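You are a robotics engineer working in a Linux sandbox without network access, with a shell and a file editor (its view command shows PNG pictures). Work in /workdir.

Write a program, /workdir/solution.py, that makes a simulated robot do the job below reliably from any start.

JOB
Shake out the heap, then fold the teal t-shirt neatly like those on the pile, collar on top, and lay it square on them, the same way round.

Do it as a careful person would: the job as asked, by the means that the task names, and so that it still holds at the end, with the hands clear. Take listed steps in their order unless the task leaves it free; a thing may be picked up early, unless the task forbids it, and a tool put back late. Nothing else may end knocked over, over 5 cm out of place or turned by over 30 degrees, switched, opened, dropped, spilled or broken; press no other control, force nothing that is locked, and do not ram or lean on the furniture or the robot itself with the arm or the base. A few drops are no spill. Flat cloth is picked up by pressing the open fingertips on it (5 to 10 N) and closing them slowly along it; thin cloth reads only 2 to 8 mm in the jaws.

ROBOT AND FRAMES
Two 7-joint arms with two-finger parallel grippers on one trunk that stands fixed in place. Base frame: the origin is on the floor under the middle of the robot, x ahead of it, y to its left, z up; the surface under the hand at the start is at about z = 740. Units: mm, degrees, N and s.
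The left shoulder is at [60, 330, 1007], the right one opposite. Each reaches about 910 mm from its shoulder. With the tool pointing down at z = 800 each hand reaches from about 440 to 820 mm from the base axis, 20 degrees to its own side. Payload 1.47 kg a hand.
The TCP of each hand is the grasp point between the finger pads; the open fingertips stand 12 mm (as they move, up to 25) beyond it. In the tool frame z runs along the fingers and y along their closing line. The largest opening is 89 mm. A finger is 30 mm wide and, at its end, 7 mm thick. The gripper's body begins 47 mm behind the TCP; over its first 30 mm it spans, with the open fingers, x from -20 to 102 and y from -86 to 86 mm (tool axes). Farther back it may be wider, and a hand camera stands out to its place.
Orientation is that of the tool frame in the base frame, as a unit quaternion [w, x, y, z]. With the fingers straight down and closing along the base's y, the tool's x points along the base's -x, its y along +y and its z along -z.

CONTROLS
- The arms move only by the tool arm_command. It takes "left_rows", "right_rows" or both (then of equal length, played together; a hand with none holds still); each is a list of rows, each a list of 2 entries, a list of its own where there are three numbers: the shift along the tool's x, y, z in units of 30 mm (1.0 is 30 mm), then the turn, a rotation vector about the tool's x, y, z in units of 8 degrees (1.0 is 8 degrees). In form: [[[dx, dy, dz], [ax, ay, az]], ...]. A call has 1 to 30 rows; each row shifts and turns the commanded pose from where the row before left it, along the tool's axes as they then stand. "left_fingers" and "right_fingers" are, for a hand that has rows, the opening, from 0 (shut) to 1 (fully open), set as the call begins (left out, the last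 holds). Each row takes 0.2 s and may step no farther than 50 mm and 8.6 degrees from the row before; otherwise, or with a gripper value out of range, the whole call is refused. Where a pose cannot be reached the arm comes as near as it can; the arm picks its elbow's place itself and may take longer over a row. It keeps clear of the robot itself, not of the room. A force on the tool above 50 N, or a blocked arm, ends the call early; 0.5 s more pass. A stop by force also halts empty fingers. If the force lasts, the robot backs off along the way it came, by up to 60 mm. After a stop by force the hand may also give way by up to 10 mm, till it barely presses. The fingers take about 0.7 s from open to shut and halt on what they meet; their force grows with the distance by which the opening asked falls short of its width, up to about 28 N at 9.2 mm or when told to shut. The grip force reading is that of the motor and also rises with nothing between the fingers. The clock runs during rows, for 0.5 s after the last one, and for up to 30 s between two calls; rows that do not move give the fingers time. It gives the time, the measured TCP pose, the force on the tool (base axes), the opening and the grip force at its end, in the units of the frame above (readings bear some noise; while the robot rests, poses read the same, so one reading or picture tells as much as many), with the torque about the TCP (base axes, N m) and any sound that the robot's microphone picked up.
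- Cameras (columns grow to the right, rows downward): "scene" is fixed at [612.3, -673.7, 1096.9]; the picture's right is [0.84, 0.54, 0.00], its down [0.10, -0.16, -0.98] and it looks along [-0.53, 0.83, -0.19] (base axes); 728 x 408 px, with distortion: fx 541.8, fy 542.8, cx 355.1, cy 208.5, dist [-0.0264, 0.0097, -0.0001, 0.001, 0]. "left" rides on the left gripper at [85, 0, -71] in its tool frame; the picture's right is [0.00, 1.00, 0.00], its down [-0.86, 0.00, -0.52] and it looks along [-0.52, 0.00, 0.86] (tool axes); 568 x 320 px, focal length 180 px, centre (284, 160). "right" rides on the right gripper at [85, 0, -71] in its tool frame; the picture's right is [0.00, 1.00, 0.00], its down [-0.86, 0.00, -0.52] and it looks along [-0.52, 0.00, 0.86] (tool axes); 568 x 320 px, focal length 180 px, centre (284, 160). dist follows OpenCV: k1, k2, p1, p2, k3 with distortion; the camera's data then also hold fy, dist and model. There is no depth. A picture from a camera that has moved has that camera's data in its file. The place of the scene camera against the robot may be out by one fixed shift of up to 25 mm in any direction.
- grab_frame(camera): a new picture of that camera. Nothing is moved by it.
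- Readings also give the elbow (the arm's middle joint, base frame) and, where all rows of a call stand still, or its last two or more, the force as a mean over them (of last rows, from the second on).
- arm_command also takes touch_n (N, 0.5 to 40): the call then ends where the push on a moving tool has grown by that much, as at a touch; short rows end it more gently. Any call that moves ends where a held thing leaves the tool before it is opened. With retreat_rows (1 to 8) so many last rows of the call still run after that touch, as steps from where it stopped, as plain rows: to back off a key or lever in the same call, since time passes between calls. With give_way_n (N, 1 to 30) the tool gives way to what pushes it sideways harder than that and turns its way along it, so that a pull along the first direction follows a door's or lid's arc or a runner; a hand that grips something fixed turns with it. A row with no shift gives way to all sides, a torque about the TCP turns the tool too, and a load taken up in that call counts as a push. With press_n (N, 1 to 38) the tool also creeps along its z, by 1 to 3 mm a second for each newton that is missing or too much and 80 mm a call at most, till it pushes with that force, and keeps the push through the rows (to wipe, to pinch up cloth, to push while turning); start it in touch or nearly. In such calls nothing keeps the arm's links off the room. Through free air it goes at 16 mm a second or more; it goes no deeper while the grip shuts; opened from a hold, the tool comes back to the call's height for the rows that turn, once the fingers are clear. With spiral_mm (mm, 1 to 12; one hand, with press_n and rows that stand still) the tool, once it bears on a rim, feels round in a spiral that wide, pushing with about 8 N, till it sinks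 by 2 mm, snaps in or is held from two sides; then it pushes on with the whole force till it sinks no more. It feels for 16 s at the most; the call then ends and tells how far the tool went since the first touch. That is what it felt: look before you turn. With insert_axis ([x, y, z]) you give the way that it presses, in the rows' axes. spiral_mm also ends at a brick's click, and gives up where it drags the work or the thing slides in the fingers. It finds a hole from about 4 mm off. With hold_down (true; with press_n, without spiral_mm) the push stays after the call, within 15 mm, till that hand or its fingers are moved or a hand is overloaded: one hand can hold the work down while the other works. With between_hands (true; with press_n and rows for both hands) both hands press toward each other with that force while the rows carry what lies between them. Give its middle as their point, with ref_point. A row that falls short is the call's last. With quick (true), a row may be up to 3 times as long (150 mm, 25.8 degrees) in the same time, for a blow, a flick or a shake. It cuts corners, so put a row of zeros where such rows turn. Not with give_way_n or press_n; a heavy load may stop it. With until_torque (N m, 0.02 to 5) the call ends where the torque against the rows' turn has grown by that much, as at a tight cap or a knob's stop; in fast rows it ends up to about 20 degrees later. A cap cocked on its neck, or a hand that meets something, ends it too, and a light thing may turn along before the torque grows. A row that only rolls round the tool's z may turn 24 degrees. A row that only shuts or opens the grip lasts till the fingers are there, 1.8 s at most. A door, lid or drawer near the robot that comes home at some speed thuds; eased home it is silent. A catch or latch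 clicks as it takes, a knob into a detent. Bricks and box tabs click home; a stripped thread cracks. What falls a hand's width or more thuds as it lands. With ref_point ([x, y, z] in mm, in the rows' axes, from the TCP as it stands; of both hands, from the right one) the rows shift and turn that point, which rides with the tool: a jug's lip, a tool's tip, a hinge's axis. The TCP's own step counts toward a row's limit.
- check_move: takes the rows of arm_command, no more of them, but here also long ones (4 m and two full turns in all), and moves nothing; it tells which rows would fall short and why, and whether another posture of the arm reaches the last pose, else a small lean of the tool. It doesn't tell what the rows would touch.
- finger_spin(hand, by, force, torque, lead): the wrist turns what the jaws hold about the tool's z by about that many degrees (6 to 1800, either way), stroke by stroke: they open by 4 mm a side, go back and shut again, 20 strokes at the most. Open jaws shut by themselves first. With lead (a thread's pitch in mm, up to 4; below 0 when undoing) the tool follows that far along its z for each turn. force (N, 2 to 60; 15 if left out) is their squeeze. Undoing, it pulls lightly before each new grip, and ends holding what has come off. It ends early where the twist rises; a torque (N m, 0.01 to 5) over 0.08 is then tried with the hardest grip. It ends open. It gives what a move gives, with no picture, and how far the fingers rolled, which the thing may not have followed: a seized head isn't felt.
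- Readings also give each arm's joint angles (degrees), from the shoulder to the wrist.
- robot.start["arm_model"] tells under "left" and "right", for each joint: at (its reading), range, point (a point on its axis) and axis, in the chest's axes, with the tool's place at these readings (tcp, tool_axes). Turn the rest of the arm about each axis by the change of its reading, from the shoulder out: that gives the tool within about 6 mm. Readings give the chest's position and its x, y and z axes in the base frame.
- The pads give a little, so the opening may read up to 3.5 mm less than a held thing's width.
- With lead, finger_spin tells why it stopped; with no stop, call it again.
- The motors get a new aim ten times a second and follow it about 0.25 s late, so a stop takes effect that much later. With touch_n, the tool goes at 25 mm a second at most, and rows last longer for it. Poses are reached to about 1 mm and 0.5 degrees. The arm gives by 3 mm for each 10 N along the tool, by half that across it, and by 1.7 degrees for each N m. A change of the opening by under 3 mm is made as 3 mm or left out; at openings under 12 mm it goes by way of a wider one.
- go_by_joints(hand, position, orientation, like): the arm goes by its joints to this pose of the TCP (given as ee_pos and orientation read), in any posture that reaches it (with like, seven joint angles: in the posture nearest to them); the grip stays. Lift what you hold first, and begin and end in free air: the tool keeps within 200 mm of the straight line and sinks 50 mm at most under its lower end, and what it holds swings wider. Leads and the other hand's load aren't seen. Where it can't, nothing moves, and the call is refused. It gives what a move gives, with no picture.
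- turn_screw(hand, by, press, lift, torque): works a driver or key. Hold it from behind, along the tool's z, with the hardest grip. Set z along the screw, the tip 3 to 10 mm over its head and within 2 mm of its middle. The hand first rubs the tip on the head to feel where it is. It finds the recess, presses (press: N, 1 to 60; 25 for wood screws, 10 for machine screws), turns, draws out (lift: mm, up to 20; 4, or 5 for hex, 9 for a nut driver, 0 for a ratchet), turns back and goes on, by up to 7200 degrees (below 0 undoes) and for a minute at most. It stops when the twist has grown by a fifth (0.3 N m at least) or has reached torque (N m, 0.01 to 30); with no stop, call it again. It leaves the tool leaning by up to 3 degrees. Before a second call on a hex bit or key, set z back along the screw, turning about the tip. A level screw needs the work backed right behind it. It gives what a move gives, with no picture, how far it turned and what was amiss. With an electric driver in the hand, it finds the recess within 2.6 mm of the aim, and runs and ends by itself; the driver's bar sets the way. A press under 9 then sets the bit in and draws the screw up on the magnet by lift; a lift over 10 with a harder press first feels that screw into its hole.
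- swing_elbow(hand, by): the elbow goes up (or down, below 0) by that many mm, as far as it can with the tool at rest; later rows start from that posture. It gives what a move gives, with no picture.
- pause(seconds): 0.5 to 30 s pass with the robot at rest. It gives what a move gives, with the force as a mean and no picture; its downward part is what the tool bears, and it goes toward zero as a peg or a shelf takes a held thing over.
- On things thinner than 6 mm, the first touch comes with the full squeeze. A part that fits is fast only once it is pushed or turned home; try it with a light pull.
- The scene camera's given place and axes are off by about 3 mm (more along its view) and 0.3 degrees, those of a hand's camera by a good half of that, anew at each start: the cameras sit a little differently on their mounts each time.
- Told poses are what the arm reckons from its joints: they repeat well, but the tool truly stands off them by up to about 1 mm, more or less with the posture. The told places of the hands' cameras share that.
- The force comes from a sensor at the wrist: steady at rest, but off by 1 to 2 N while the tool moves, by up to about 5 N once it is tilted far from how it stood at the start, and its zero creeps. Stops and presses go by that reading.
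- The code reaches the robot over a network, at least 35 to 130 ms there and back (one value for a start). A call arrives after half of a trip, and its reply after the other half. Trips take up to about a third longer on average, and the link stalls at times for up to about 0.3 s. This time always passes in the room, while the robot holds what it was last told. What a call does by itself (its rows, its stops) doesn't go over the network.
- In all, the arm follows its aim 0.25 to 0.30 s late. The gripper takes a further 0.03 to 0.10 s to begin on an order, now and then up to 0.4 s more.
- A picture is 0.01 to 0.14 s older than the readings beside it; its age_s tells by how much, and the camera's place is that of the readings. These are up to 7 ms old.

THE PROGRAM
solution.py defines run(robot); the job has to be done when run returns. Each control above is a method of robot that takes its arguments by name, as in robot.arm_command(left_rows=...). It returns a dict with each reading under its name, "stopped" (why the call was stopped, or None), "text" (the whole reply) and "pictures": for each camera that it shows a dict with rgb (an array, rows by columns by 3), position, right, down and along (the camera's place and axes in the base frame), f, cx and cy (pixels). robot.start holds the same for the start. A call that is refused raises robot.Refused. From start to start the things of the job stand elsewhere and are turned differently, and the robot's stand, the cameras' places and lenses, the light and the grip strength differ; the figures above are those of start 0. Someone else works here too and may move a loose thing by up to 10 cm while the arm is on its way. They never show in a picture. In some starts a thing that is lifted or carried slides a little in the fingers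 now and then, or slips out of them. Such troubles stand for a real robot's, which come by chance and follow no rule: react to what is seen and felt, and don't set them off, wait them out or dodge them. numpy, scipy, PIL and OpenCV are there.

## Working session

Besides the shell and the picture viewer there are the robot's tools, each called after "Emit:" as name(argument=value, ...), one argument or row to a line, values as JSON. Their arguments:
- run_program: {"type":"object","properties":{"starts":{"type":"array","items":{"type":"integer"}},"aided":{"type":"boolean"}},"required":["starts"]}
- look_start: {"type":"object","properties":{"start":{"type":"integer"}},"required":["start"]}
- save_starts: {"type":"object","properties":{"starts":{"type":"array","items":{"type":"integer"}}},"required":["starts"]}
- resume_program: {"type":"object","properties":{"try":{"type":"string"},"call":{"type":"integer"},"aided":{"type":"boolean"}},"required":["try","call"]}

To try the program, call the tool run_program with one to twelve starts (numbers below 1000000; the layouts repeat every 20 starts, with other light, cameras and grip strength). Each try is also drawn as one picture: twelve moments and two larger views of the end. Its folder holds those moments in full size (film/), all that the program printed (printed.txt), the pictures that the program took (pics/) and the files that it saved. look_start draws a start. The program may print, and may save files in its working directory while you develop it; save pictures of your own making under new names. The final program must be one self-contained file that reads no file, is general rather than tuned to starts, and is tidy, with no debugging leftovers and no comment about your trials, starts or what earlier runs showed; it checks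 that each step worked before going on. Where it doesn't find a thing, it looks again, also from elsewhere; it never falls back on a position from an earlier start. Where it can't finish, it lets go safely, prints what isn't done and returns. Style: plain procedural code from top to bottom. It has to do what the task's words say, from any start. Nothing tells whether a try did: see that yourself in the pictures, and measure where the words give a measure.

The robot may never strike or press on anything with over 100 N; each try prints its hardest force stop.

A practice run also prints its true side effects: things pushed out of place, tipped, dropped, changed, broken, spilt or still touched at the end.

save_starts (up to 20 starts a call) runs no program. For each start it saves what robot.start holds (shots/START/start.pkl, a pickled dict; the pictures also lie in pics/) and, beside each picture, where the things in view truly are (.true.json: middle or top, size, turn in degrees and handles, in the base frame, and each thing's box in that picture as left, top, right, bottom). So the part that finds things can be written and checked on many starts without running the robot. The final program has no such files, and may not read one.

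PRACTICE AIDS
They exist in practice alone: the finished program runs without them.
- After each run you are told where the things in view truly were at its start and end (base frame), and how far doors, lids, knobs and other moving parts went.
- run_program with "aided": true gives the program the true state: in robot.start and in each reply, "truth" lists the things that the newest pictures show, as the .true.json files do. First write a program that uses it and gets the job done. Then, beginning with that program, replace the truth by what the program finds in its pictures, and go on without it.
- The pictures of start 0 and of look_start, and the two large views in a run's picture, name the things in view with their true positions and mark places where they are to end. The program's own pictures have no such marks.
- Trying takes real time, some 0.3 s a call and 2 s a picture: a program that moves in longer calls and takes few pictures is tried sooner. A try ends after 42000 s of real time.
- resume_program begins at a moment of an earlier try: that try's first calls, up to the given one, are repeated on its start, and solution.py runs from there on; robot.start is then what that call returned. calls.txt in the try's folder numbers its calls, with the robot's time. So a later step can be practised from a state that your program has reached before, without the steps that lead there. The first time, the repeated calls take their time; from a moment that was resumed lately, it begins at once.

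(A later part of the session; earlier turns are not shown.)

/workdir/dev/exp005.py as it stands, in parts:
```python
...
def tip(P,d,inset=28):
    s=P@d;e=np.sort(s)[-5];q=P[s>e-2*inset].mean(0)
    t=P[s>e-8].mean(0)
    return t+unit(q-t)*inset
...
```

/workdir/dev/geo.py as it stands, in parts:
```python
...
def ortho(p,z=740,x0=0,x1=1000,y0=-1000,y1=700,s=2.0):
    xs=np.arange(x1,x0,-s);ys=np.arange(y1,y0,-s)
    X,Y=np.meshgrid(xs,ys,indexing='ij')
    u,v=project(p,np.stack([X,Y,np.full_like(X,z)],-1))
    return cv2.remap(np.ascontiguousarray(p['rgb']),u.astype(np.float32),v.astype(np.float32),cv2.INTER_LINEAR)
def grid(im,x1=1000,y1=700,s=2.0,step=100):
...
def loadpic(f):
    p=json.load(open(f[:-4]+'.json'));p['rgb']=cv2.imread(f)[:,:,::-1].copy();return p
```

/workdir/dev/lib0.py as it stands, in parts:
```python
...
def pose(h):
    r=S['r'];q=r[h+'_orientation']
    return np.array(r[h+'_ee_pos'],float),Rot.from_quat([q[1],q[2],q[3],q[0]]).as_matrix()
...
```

View /workdir/runs/005_start0/film.png

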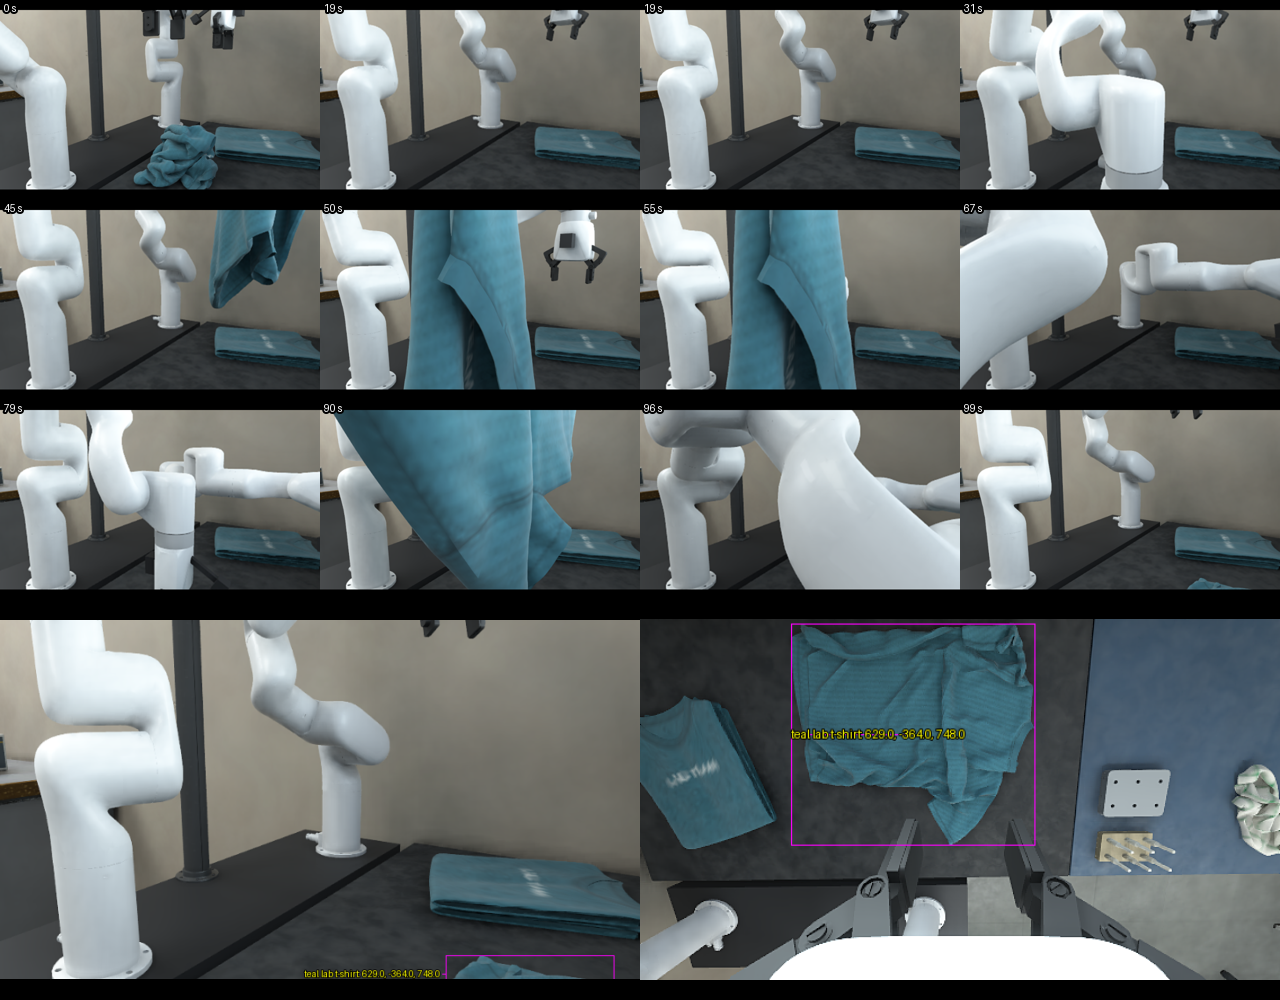

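```bash
cd /workdir; tail -3 runs/005_start3/printed.txt | cut -c1-200; tail -3 runs/005_start5/printed.txt | cut -c1-200; python3 -c "
import sys,glob;sys.path.insert(0,'dev')
from geo import *
rows=[]
for k in (-2,-1):
  o=[]
  for s in (0,1,4,7,8,11):
    if k==-1 and s==1: pass
    f=sorted(glob.glob(f'runs/005_start{s}/pics/*right.png'))[k]
    im=ortho(loadpic(f),x0=150,x1=900,s=1.6,y0=-820,y1=90)
    im=np.clip(im*1.5,0,255).astype(np.uint8)
    o.append(grid(im,x1=900,y1=90,s=1.6)[:,:,::-1])
  rows+=[np.hstack(o[:3]),np.hstack(o[3:])]
cv2.imwrite('v/a.png',np.vstack(rows))
"; for s in 0 1 4 7 8 11; do grep -A3 '^\[look3' runs/005_start$s/printed.txt | grep truth | cut -c15-; done
```

```text
[heap] t=9.8 wall=135 stop=None
     l [399.8, 230.2, 1149.8] F [0.5, -0.2, -0.4] op 88.7 J [-91.8, -57.3, 46.3, 101.5, 51.2, 127.5, 35.2] err 0.3
     r [316.9, -66.9, 835.1] F [0.0, 0.0, 1.1] op 48.8 J [35.6, -6.4, 10.2, 148.2, 1.8, 38.3, -1.4] err 0.2
[heap] t=9.7 wall=126 stop=None
     l [399.7, 230.3, 1150.2] F [-0.2, 0.4, -0.2] op 88.8 J [-91.9, -57.1, 46.4, 101.3, 51.1, 127.6, 35.5] err 0.5
     r [358.8, -91.6, 834.7] F [-0.2, 0.2, 0.9] op 48.8 J [28.9, -3.6, 9.7, 145.3, 0.9, 38.4, -0.8] err 0.5
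[[640.0, -237.0, 742.0], [727.0, 42.0, 748.0], [379.0, -270.0, 744.0], [733.0, -733.0, 749.0]] neck [565.0, -592.0, 742.0] open 0.56 top 789.0
[[716.0, 83.0, 742.0], [516.0, -275.0, 747.0], [675.0, -669.0, 750.0], [469.0, -222.0, 741.0]] neck [523.0, -545.0, 742.0] open 0.43 top 780.0
[[762.0, 75.0, 756.0], [515.0, -290.0, 746.0], [713.0, -717.0, 757.0], [428.0, -244.0, 741.0]] neck [532.0, -582.0, 742.0] open 0.51 top 775.0
[[726.0, 31.0, 745.0], [508.0, -304.0, 758.0], [749.0, -762.0, 761.0], [414.0, -271.0, 741.0]] neck [516.0, -608.0, 742.0] open 0.5 top 783.0
[[541.0, -279.0, 743.0], [712.0, 24.0, 749.0], [450.0, -321.0, 741.0], [741.0, -669.0, 741.0]] neck [569.0, -630.0, 742.0] open 0.44 top 788.0
[[714.0, 49.0, 742.0], [518.0, -295.0, 745.0], [720.0, -751.0, 743.0], [459.0, -237.0, 741.0]] neck [496.0, -568.0, 742.0] open 0.48 top 772.0
```

View /workdir/v/a.png

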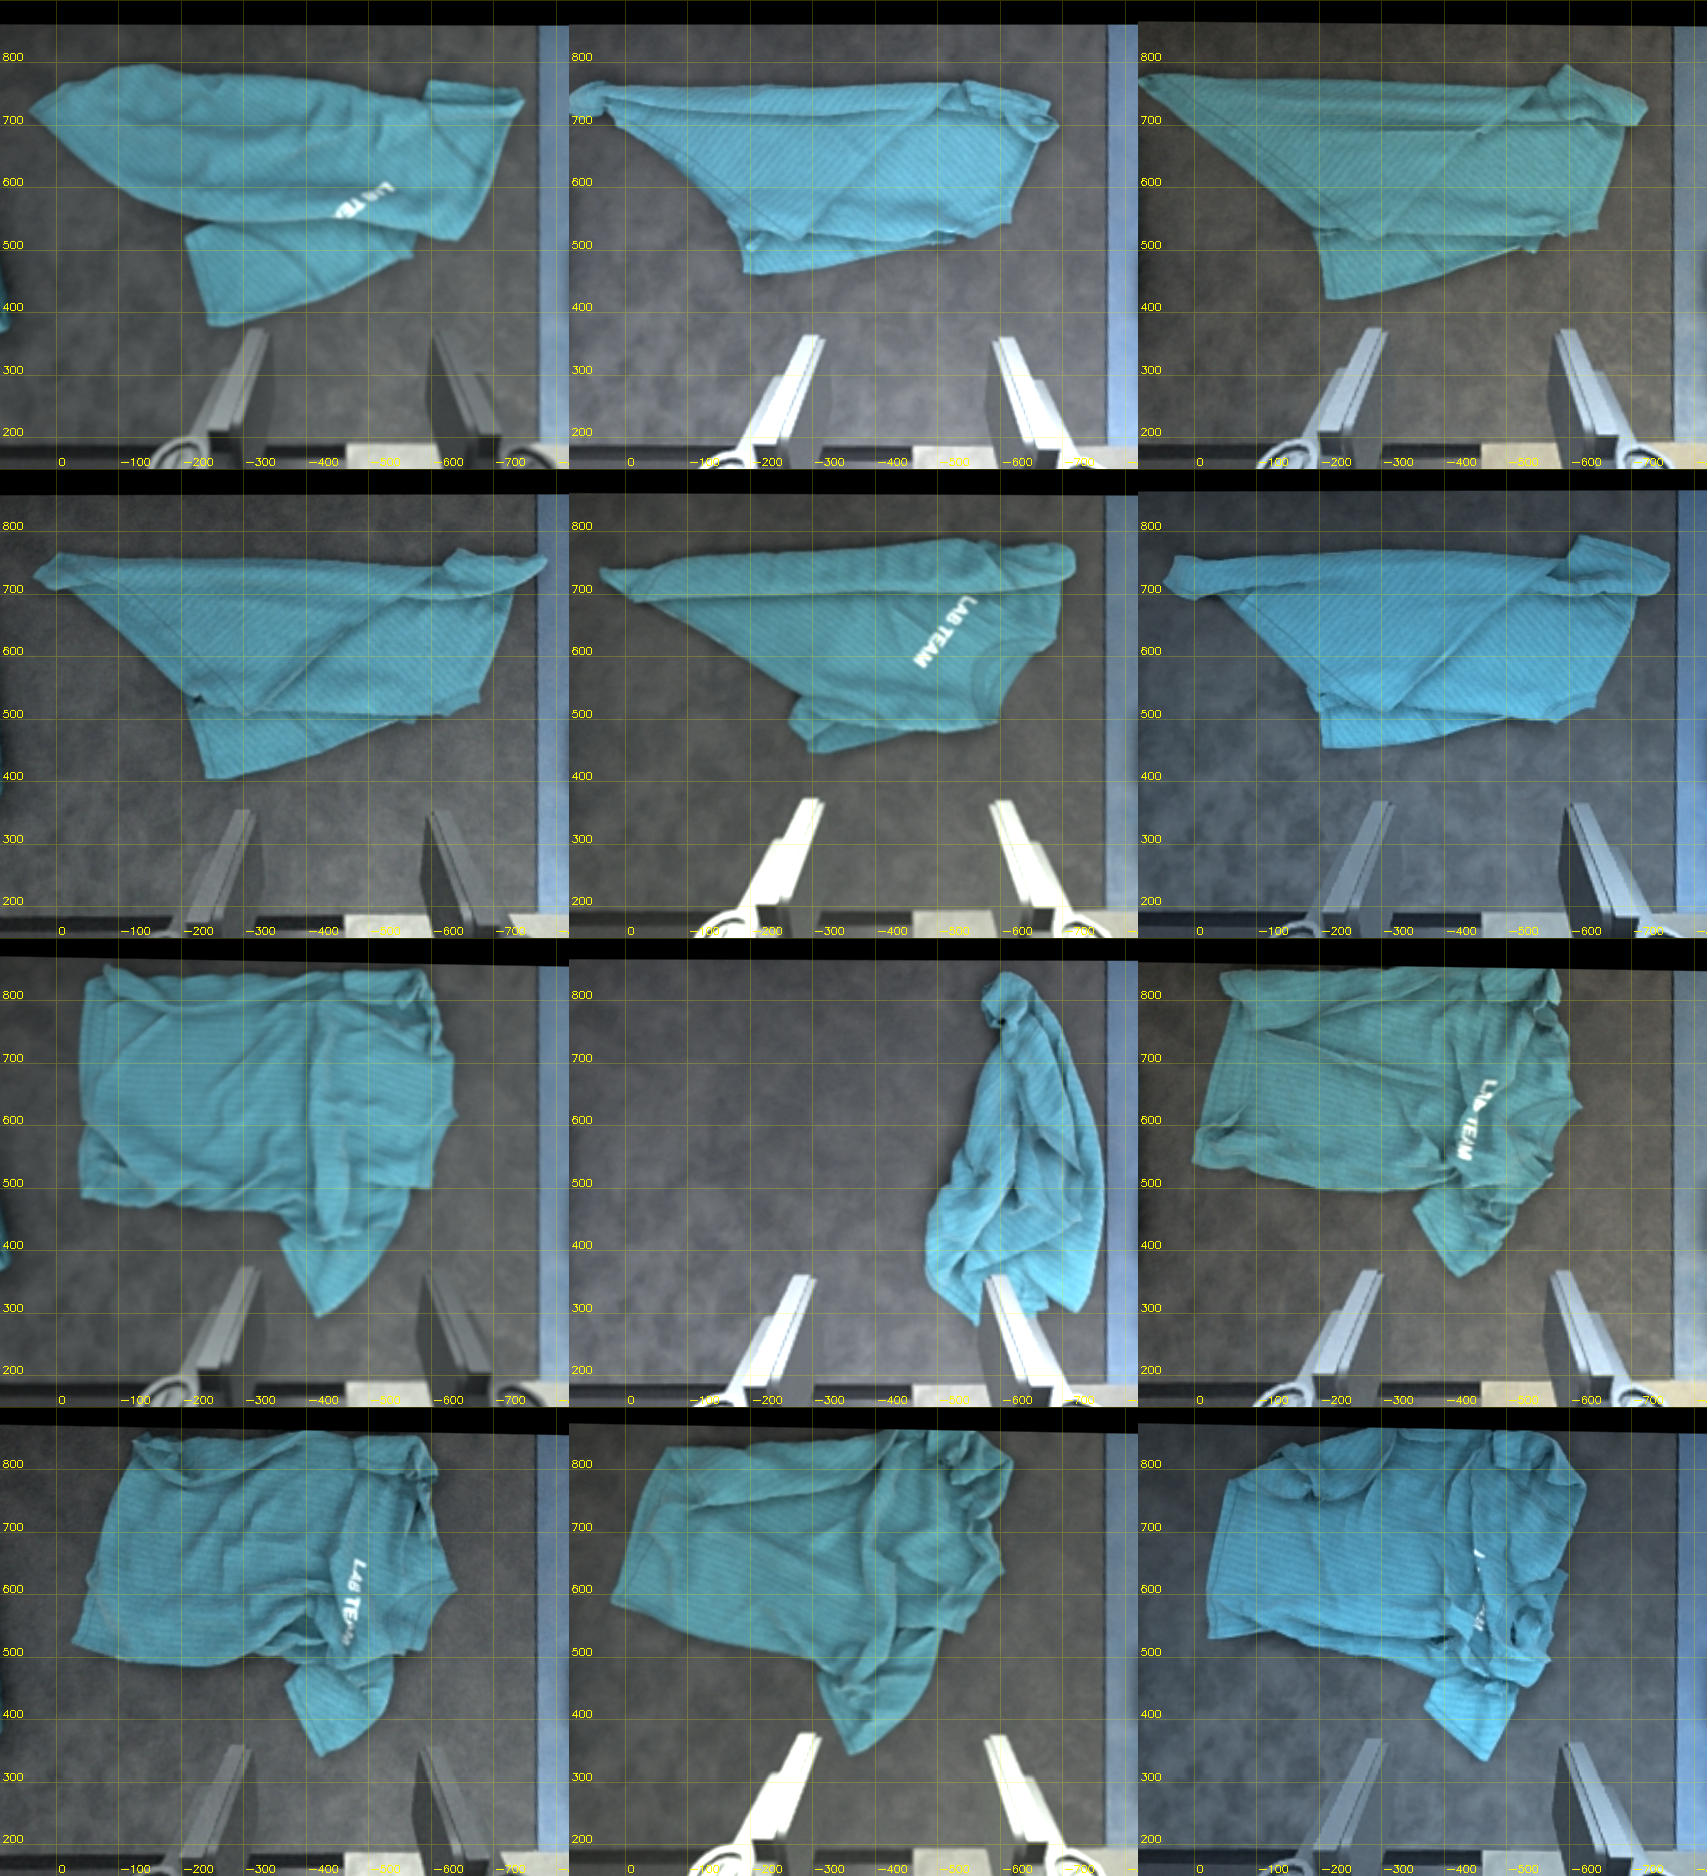

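```bash
cd /workdir
python3 -c "
import sys,glob;sys.path.insert(0,'dev')
from geo import *
o=[]
for s,k in ((4,-2),(7,-2),(0,-1),(8,-2)):
    f=sorted(glob.glob(f'runs/005_start{s}/pics/*right.png'))[k]
    im=ortho(loadpic(f),z=746,x0=280,x1=880,s=1,y0=-790,y1=90).astype(float)
    g=im[...,1];g=np.clip((g-cv2.GaussianBlur(g,(0,0),12))*5+g*1.3-20,0,255).astype(np.uint8)
    o.append(grid(np.dstack([g]*3),x1=880,y1=90,s=1)[:,:,::-1])
cv2.imwrite('v/a.png',np.vstack([np.hstack(o[:2]),np.hstack(o[2:])]))
"
```

```text
(no output)
```

View /workdir/v/a.png

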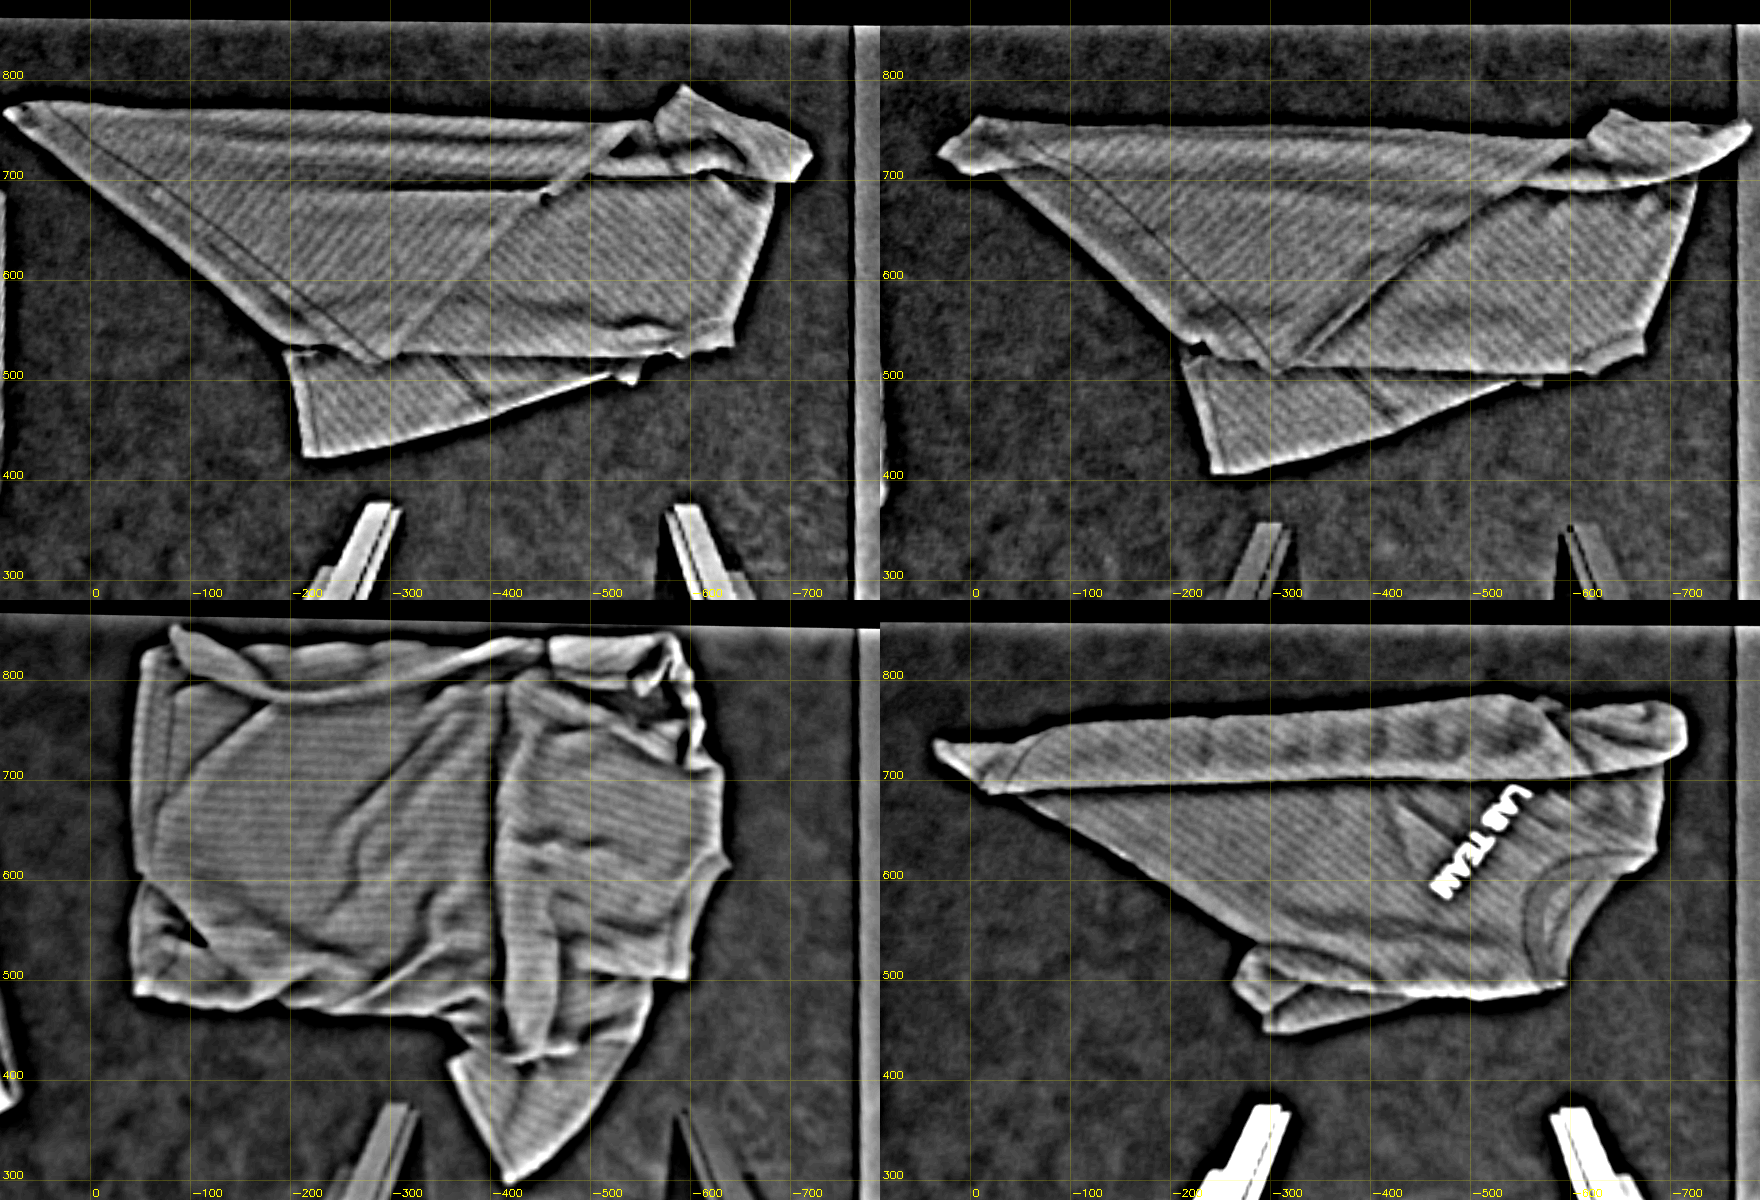

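```bash
cd /workdir
cat > dev/jit.py <<'E'
"""Tiny JIT: a Python subset -> x86-64 AVX2. Floats are 4-lane doubles (scalars broadcast, vectors xyz_)."""
import ast,inspect,textwrap,ctypes,mmap,struct,numpy as np
G=[0,1,6,7,8,9,10,11]
class C:
    def __init__(s,fn):
        s.t=ast.parse(textwrap.dedent(inspect.getsource(fn))).body[0];s.b=bytearray();s.var={};s.n=0;s.consts={};s.lab=[];s.fix=[];s.loops=[]
        s.args=[(a.arg,a.annotation.value) for a in s.t.args.args]
        for a,t in s.args:s.slot(a,t)
        s.slot('_ret','i');s.end=s.L()
        s.e(0x53,0x48,0x89,0xfb);s.block(s.t.body);s.mark(s.end);s.e(0xc5,0xf8,0x77,0x5b,0xc3)
        for p,l in s.fix:s.b[p:p+4]=struct.pack('<i',s.lab[l]-p-4)
        s.m=mmap.mmap(-1,len(s.b)+64,prot=7);s.m.write(s.b)
        s.f=ctypes.CFUNCTYPE(None,ctypes.c_void_p)(ctypes.addressof(ctypes.c_char.from_buffer(s.m)))
        raw=np.zeros(s.n*4+8);o=(-raw.ctypes.data%32)//8;s.fr=raw[o:o+s.n*4].reshape(-1,4);s.fi=s.fr.view(np.int64);s.ad=s.fr.ctypes.data
        for v,k in s.consts.items():s.fr[k//32]=v
    def __call__(s,*a):
        assert len(a)==len(s.args)
        for i,((n,t),v) in enumerate(zip(s.args,a)):
            if t=='i':s.fi[i,0]=v
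            elif t=='f':s.fr[i]=v
            else:
                assert v.flags.c_contiguous and v.dtype==(np.int64 if t=='I' else np.float64),n
                s.fi[i,0]=v.ctypes.data
        s.f(s.ad);return int(s.fi[len(s.args),0])
    def slot(s,n,t):
        if n not in s.var:s.var[n]=(s.n*32,t);s.n+=1
        return s.var[n][0]
    def const(s,v):
        v=tuple(v) if isinstance(v,tuple) else (float(v),)*4
        if v not in s.consts:s.consts[v]=s.n*32;s.n+=1
        return s.consts[v]
    def e(s,*b):s.b+=bytes(b)
    def L(s):s.lab.append(None);return len(s.lab)-1
    def mark(s,l):s.lab[l]=len(s.b)
    def jmp(s,l,cc=None):
        s.e(0xe9) if cc is None else s.e(0x0f,0x80+cc)
        s.fix.append((len(s.b),l));s.e(0,0,0,0)
    def rm(s,reg,rm):
        if isinstance(rm,int):return 0,rm>>3,bytes([0xc0|(reg&7)<<3|rm&7])
        if rm[0]=='f':return 0,0,bytes([0x80|(reg&7)<<3|3])+struct.pack('<i',rm[1])
        _,b,i,sc=rm;return i>>3,b>>3,bytes([0x44|(reg&7)<<3,sc<<6|(i&7)<<3|b&7,0])
    def op(s,o,reg,rm):
        x,b,m=s.rm(reg,rm);s.e(0x48|(reg>>3)<<2|x<<1|b,*(o if isinstance(o,tuple) else (o,)));s.b+=m
    def vex(s,o,reg,v,rm,mp=1,pp=1,L=1,W=0,imm=None):
        x,b,m=s.rm(reg,rm);s.e(0xc4,(~(reg>>3)&1)<<7|(~x&1)<<6|(~b&1)<<5|mp,W<<7|(~v&15)<<3|L<<2|pp,o);s.b+=m
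        if imm is not None:s.e(imm)
    def perm(s,d,a,imm):s.vex(1,d,0,a,mp=3,W=1,imm=imm)
    def ty(s,n):
        if isinstance(n,ast.Constant):return 'i' if isinstance(n.value,int) else 'f'
        if isinstance(n,ast.Name):return s.var[n.id][1]
        if isinstance(n,ast.Subscript):return 'i' if s.var[n.value.id][1]=='I' else 'f'
        if isinstance(n,ast.UnaryOp):return s.ty(n.operand)
        if isinstance(n,ast.BinOp):return 'i' if s.ty(n.left)==s.ty(n.right)=='i' and not isinstance(n.op,ast.Div) else 'f'
        if n.func.id=='int':return 'i'
        if n.func.id in('min','max'):return 'i' if all(s.ty(a)=='i' for a in n.args) else 'f'
        return 'f'
    def addr(s,n,g):
        o,t=s.var[n.value.id];s.I(n.slice,g)
        if t=='V':s.op(0xc1,4,G[g]);s.e(2)
        s.op(0x8b,2,('f',o));return ('m',2,G[g],3),t
    def I(s,n,g,d=12):
        r=G[g];assert s.ty(n)=='i',ast.unparse(n)
        if isinstance(n,ast.Constant):s.op(0xc7,0,r);s.b+=struct.pack('<i',n.value)
        elif isinstance(n,ast.Name):s.op(0x8b,r,('f',s.var[n.id][0]))
        elif isinstance(n,ast.Subscript):s.op(0x8b,r,s.addr(n,g)[0])
        elif isinstance(n,ast.UnaryOp):s.I(n.operand,g);s.op(0xf7,3,r)
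        elif isinstance(n,ast.BinOp):
            s.I(n.left,g);s.I(n.right,g+1);s.op({ast.Add:3,ast.Sub:0x2b,ast.Mult:(0x0f,0xaf),ast.BitAnd:0x23}[type(n.op)],r,G[g+1])
        elif n.func.id=='int':
            s.F(n.args[0],d,g);s.vex(9,d,0,d,mp=3,imm=9);s.vex(0x2c,r,0,d,pp=3,L=0,W=1)
        else:
            s.I(n.args[0],g);s.I(n.args[1],g+1);s.op(0x3b,r,G[g+1]);s.op((0x0f,0x4f if n.func.id=='min' else 0x4c),r,G[g+1])
    def Fm(s,n,d,g):
        if isinstance(n,ast.Constant):return ('f',s.const(n.value))
        if isinstance(n,ast.Name) and s.var[n.id][1]=='f':return ('f',s.var[n.id][0])
        s.F(n,d,g);return d
    def F(s,n,d,g):
        assert d<16
        if isinstance(n,ast.Constant) or isinstance(n,ast.Name) and s.ty(n)=='f':s.vex(0x10,d,0,s.Fm(n,d,g))
        elif s.ty(n)=='i':s.I(n,g);s.vex(0x57,d,d,d);s.vex(0x2a,d,d,G[g],pp=3,L=0,W=1);s.perm(d,d,0)
        elif isinstance(n,ast.Subscript):
            a,t=s.addr(n,g);s.vex(0x10,d,0,a) if t=='V' else s.vex(0x19,d,0,a,mp=2)
        elif isinstance(n,ast.UnaryOp):s.F(n.operand,d,g);s.vex(0x59,d,d,('f',s.const(-1.)))
        elif isinstance(n,ast.BinOp):
            s.F(n.left,d,g);s.vex({ast.Add:0x58,ast.Sub:0x5c,ast.Mult:0x59,ast.Div:0x5e}[type(n.op)],d,d,s.Fm(n.right,d+1,g))
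        else:
            f,a=n.func.id,n.args;s.F(a[0],d,g)
            if f=='sqrt':s.vex(0x51,d,d,d,pp=3,L=0);s.perm(d,d,0)
            elif f=='abs':s.vex(0x59,d+1,d,('f',s.const(-1.)));s.vex(0x5f,d,d,d+1)
            elif f in('min','max'):s.vex(0x5d if f=='min' else 0x5f,d,d,s.Fm(a[1],d+1,g))
            elif f in('X_','Y_','Z_'):s.perm(d,d,{'X_':0,'Y_':0x55,'Z_':0xaa}[f])
            elif f=='dot':
                s.vex(0x59,d,d,s.Fm(a[1],d+1,g));s.perm(d+1,d,0x55);s.perm(d+2,d,0xaa);s.perm(d,d,0);s.vex(0x58,d,d,d+1);s.vex(0x58,d,d,d+2)
            elif f=='cross':
                s.F(a[1],d+1,g);s.perm(d+2,d+1,0xc9);s.vex(0x59,d+2,d+2,d);s.perm(d,d,0xc9);s.vex(0x59,d,d,d+1);s.vex(0x5c,d,d+2,d);s.perm(d,d,0xc9)
            elif f=='vec':
                s.vex(0x59,d,d,('f',s.const((1.,0.,0.,0.))))
                for k in(1,2):s.F(a[k],d+1,g);s.vex(0x0d,d,d,d+1,mp=3,imm=1<<k)
            elif f!='float':raise Exception(f)
    def cond(s,n,l,when):
        if isinstance(n,ast.BoolOp):
            if isinstance(n.op,ast.Or)==when:
                for v in n.values:s.cond(v,l,when)
            else:
                k=s.L()
                for v in n.values[:-1]:s.cond(v,k,not when)
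                s.cond(n.values[-1],l,when);s.mark(k)
            return
        a,b,o=n.left,n.comparators[0],type(n.ops[0])
        if s.ty(a)==s.ty(b)=='i':
            s.I(a,0);s.I(b,1);s.op(0x3b,0,1);cc={ast.Lt:12,ast.GtE:13,ast.LtE:14,ast.Gt:15,ast.Eq:4,ast.NotEq:5}[o]
        else:
            s.F(a,0,0);s.vex(0x2e,0,0,s.Fm(b,1,0),L=0);cc={ast.Lt:2,ast.GtE:3,ast.LtE:6,ast.Gt:7,ast.Eq:4,ast.NotEq:5}[o]
        s.jmp(l,cc if when else cc^1)
    def assign(s,t,v):
        if isinstance(t,ast.Name):
            o=s.slot(t.id,s.ty(v))
            if s.var[t.id][1]=='i':s.I(v,0);s.op(0x89,0,('f',o))
            else:s.F(v,0,0);s.vex(0x11,0,0,('f',o))
        elif s.var[t.value.id][1]=='I':s.I(v,0);s.op(0x89,0,s.addr(t,1)[0])
        else:
            s.F(v,0,0);a,k=s.addr(t,0);s.vex(0x11,0,0,a) if k=='V' else s.vex(0x11,0,0,a,pp=3,L=0)
    def block(s,b):
        for n in b:
            if isinstance(n,ast.Assign):s.assign(n.targets[0],n.value)
            elif isinstance(n,ast.AugAssign):s.assign(n.target,ast.BinOp(n.target,n.op,n.value))
            elif isinstance(n,ast.If):
                a,e=s.L(),s.L();s.cond(n.test,a,False);s.block(n.body)
                if n.orelse:s.jmp(e)
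                s.mark(a);s.block(n.orelse);s.mark(e)
            elif isinstance(n,ast.For):
                r=n.iter.args;r=[ast.Constant(0)]+r if len(r)==1 else r;h=ast.Name(f'_h{len(s.lab)}');a,c,e=s.L(),s.L(),s.L()
                s.assign(h,r[1]);s.assign(n.target,r[0]);s.mark(a);s.cond(ast.Compare(n.target,[ast.Lt()],[h]),e,False)
                s.loops.append((c,e));s.block(n.body);s.loops.pop();s.mark(c);s.assign(n.target,ast.BinOp(n.target,ast.Add(),ast.Constant(1)));s.jmp(a);s.mark(e)
            elif isinstance(n,ast.Continue):s.jmp(s.loops[-1][0])
            elif isinstance(n,ast.Break):s.jmp(s.loops[-1][1])
            elif isinstance(n,ast.Return):s.assign(ast.Name('_ret'),n.value);s.jmp(s.end)
            else:raise Exception(ast.dump(n))
jit=C
if __name__=='__main__':
    @jit
    def t(A:'V',O:'F',K:'I',n:'i',c:'f'):
        m=0
        for i in range(n):
            a=A[i];b=A[K[i]]
            if X_(a)>0.5 and (i<2 or Y_(b)<c): m+=1
            O[i]=sqrt(abs(dot(cross(a,b),vec(1.0,2,i))))+min(i,2)*c-int(-Z_(a)*10)
        return m
    A=np.random.rand(5,4);O=np.zeros(5);K=np.array([1,2,3,4,0]);m=t(A,O,K,5,.5);i=np.arange(5)
    print(O-(np.sqrt(np.abs((np.cross(A[:,:3],A[K,:3])*np.c_[i*0+1,i*0+2,i]).sum(1)))+np.minimum(i,2)*.5-np.floor(-A[:,2]*10)),m,((A[:,0]>.5)&((i<2)|(A[K,1]<.5))).sum())
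E
python3 dev/jit.py
```

```text
[0. 0. 0. 0. 0.] 1 1
```

```bash
cd /workdir; ls -la . dev
```

```text
.:
total 48
drwxr-xr-x  8 agent agent 4096 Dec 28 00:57 .
drwxr-xr-x 22 root  root  4096 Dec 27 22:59 ..
drwxr-xr-x  2 agent agent 4096 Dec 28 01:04 dev
drwxr-xr-x  2 agent agent 4096 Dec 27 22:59 pics
drwxr-xr-x 19 agent agent 4096 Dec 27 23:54 runs
drwxr-xr-x 22 agent agent 4096 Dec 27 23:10 shots
-rw-r--r--  1 agent agent 9197 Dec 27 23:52 solution.py
drwxr-xr-x  3 agent agent 4096 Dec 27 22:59 start0
drwxr-xr-x  2 agent agent 4096 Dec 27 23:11 v

dev:
total 68
drwxr-xr-x 2 agent agent 4096 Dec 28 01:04 .
drwxr-xr-x 8 agent agent 4096 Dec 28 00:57 ..
-rw-r--r-- 1 agent agent  731 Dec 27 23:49 col.py
-rw-r--r-- 1 agent agent 9197 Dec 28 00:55 exp005.py
-rw-r--r-- 1 agent agent 2375 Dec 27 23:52 fake.py
-rw-r--r-- 1 agent agent 1575 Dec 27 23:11 geo.py
-rw-r--r-- 1 agent agent 8678 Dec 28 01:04 jit.py
-rw-r--r-- 1 agent agent  952 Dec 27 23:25 kin.py
-rw-r--r-- 1 agent agent 3264 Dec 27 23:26 lib0.py
-rw-r--r-- 1 agent agent 4388 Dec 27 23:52 lib1.py
-rw-r--r-- 1 agent agent  766 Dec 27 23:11 mont.py
-rw-r--r-- 1 agent agent  320 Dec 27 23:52 t1.py
```

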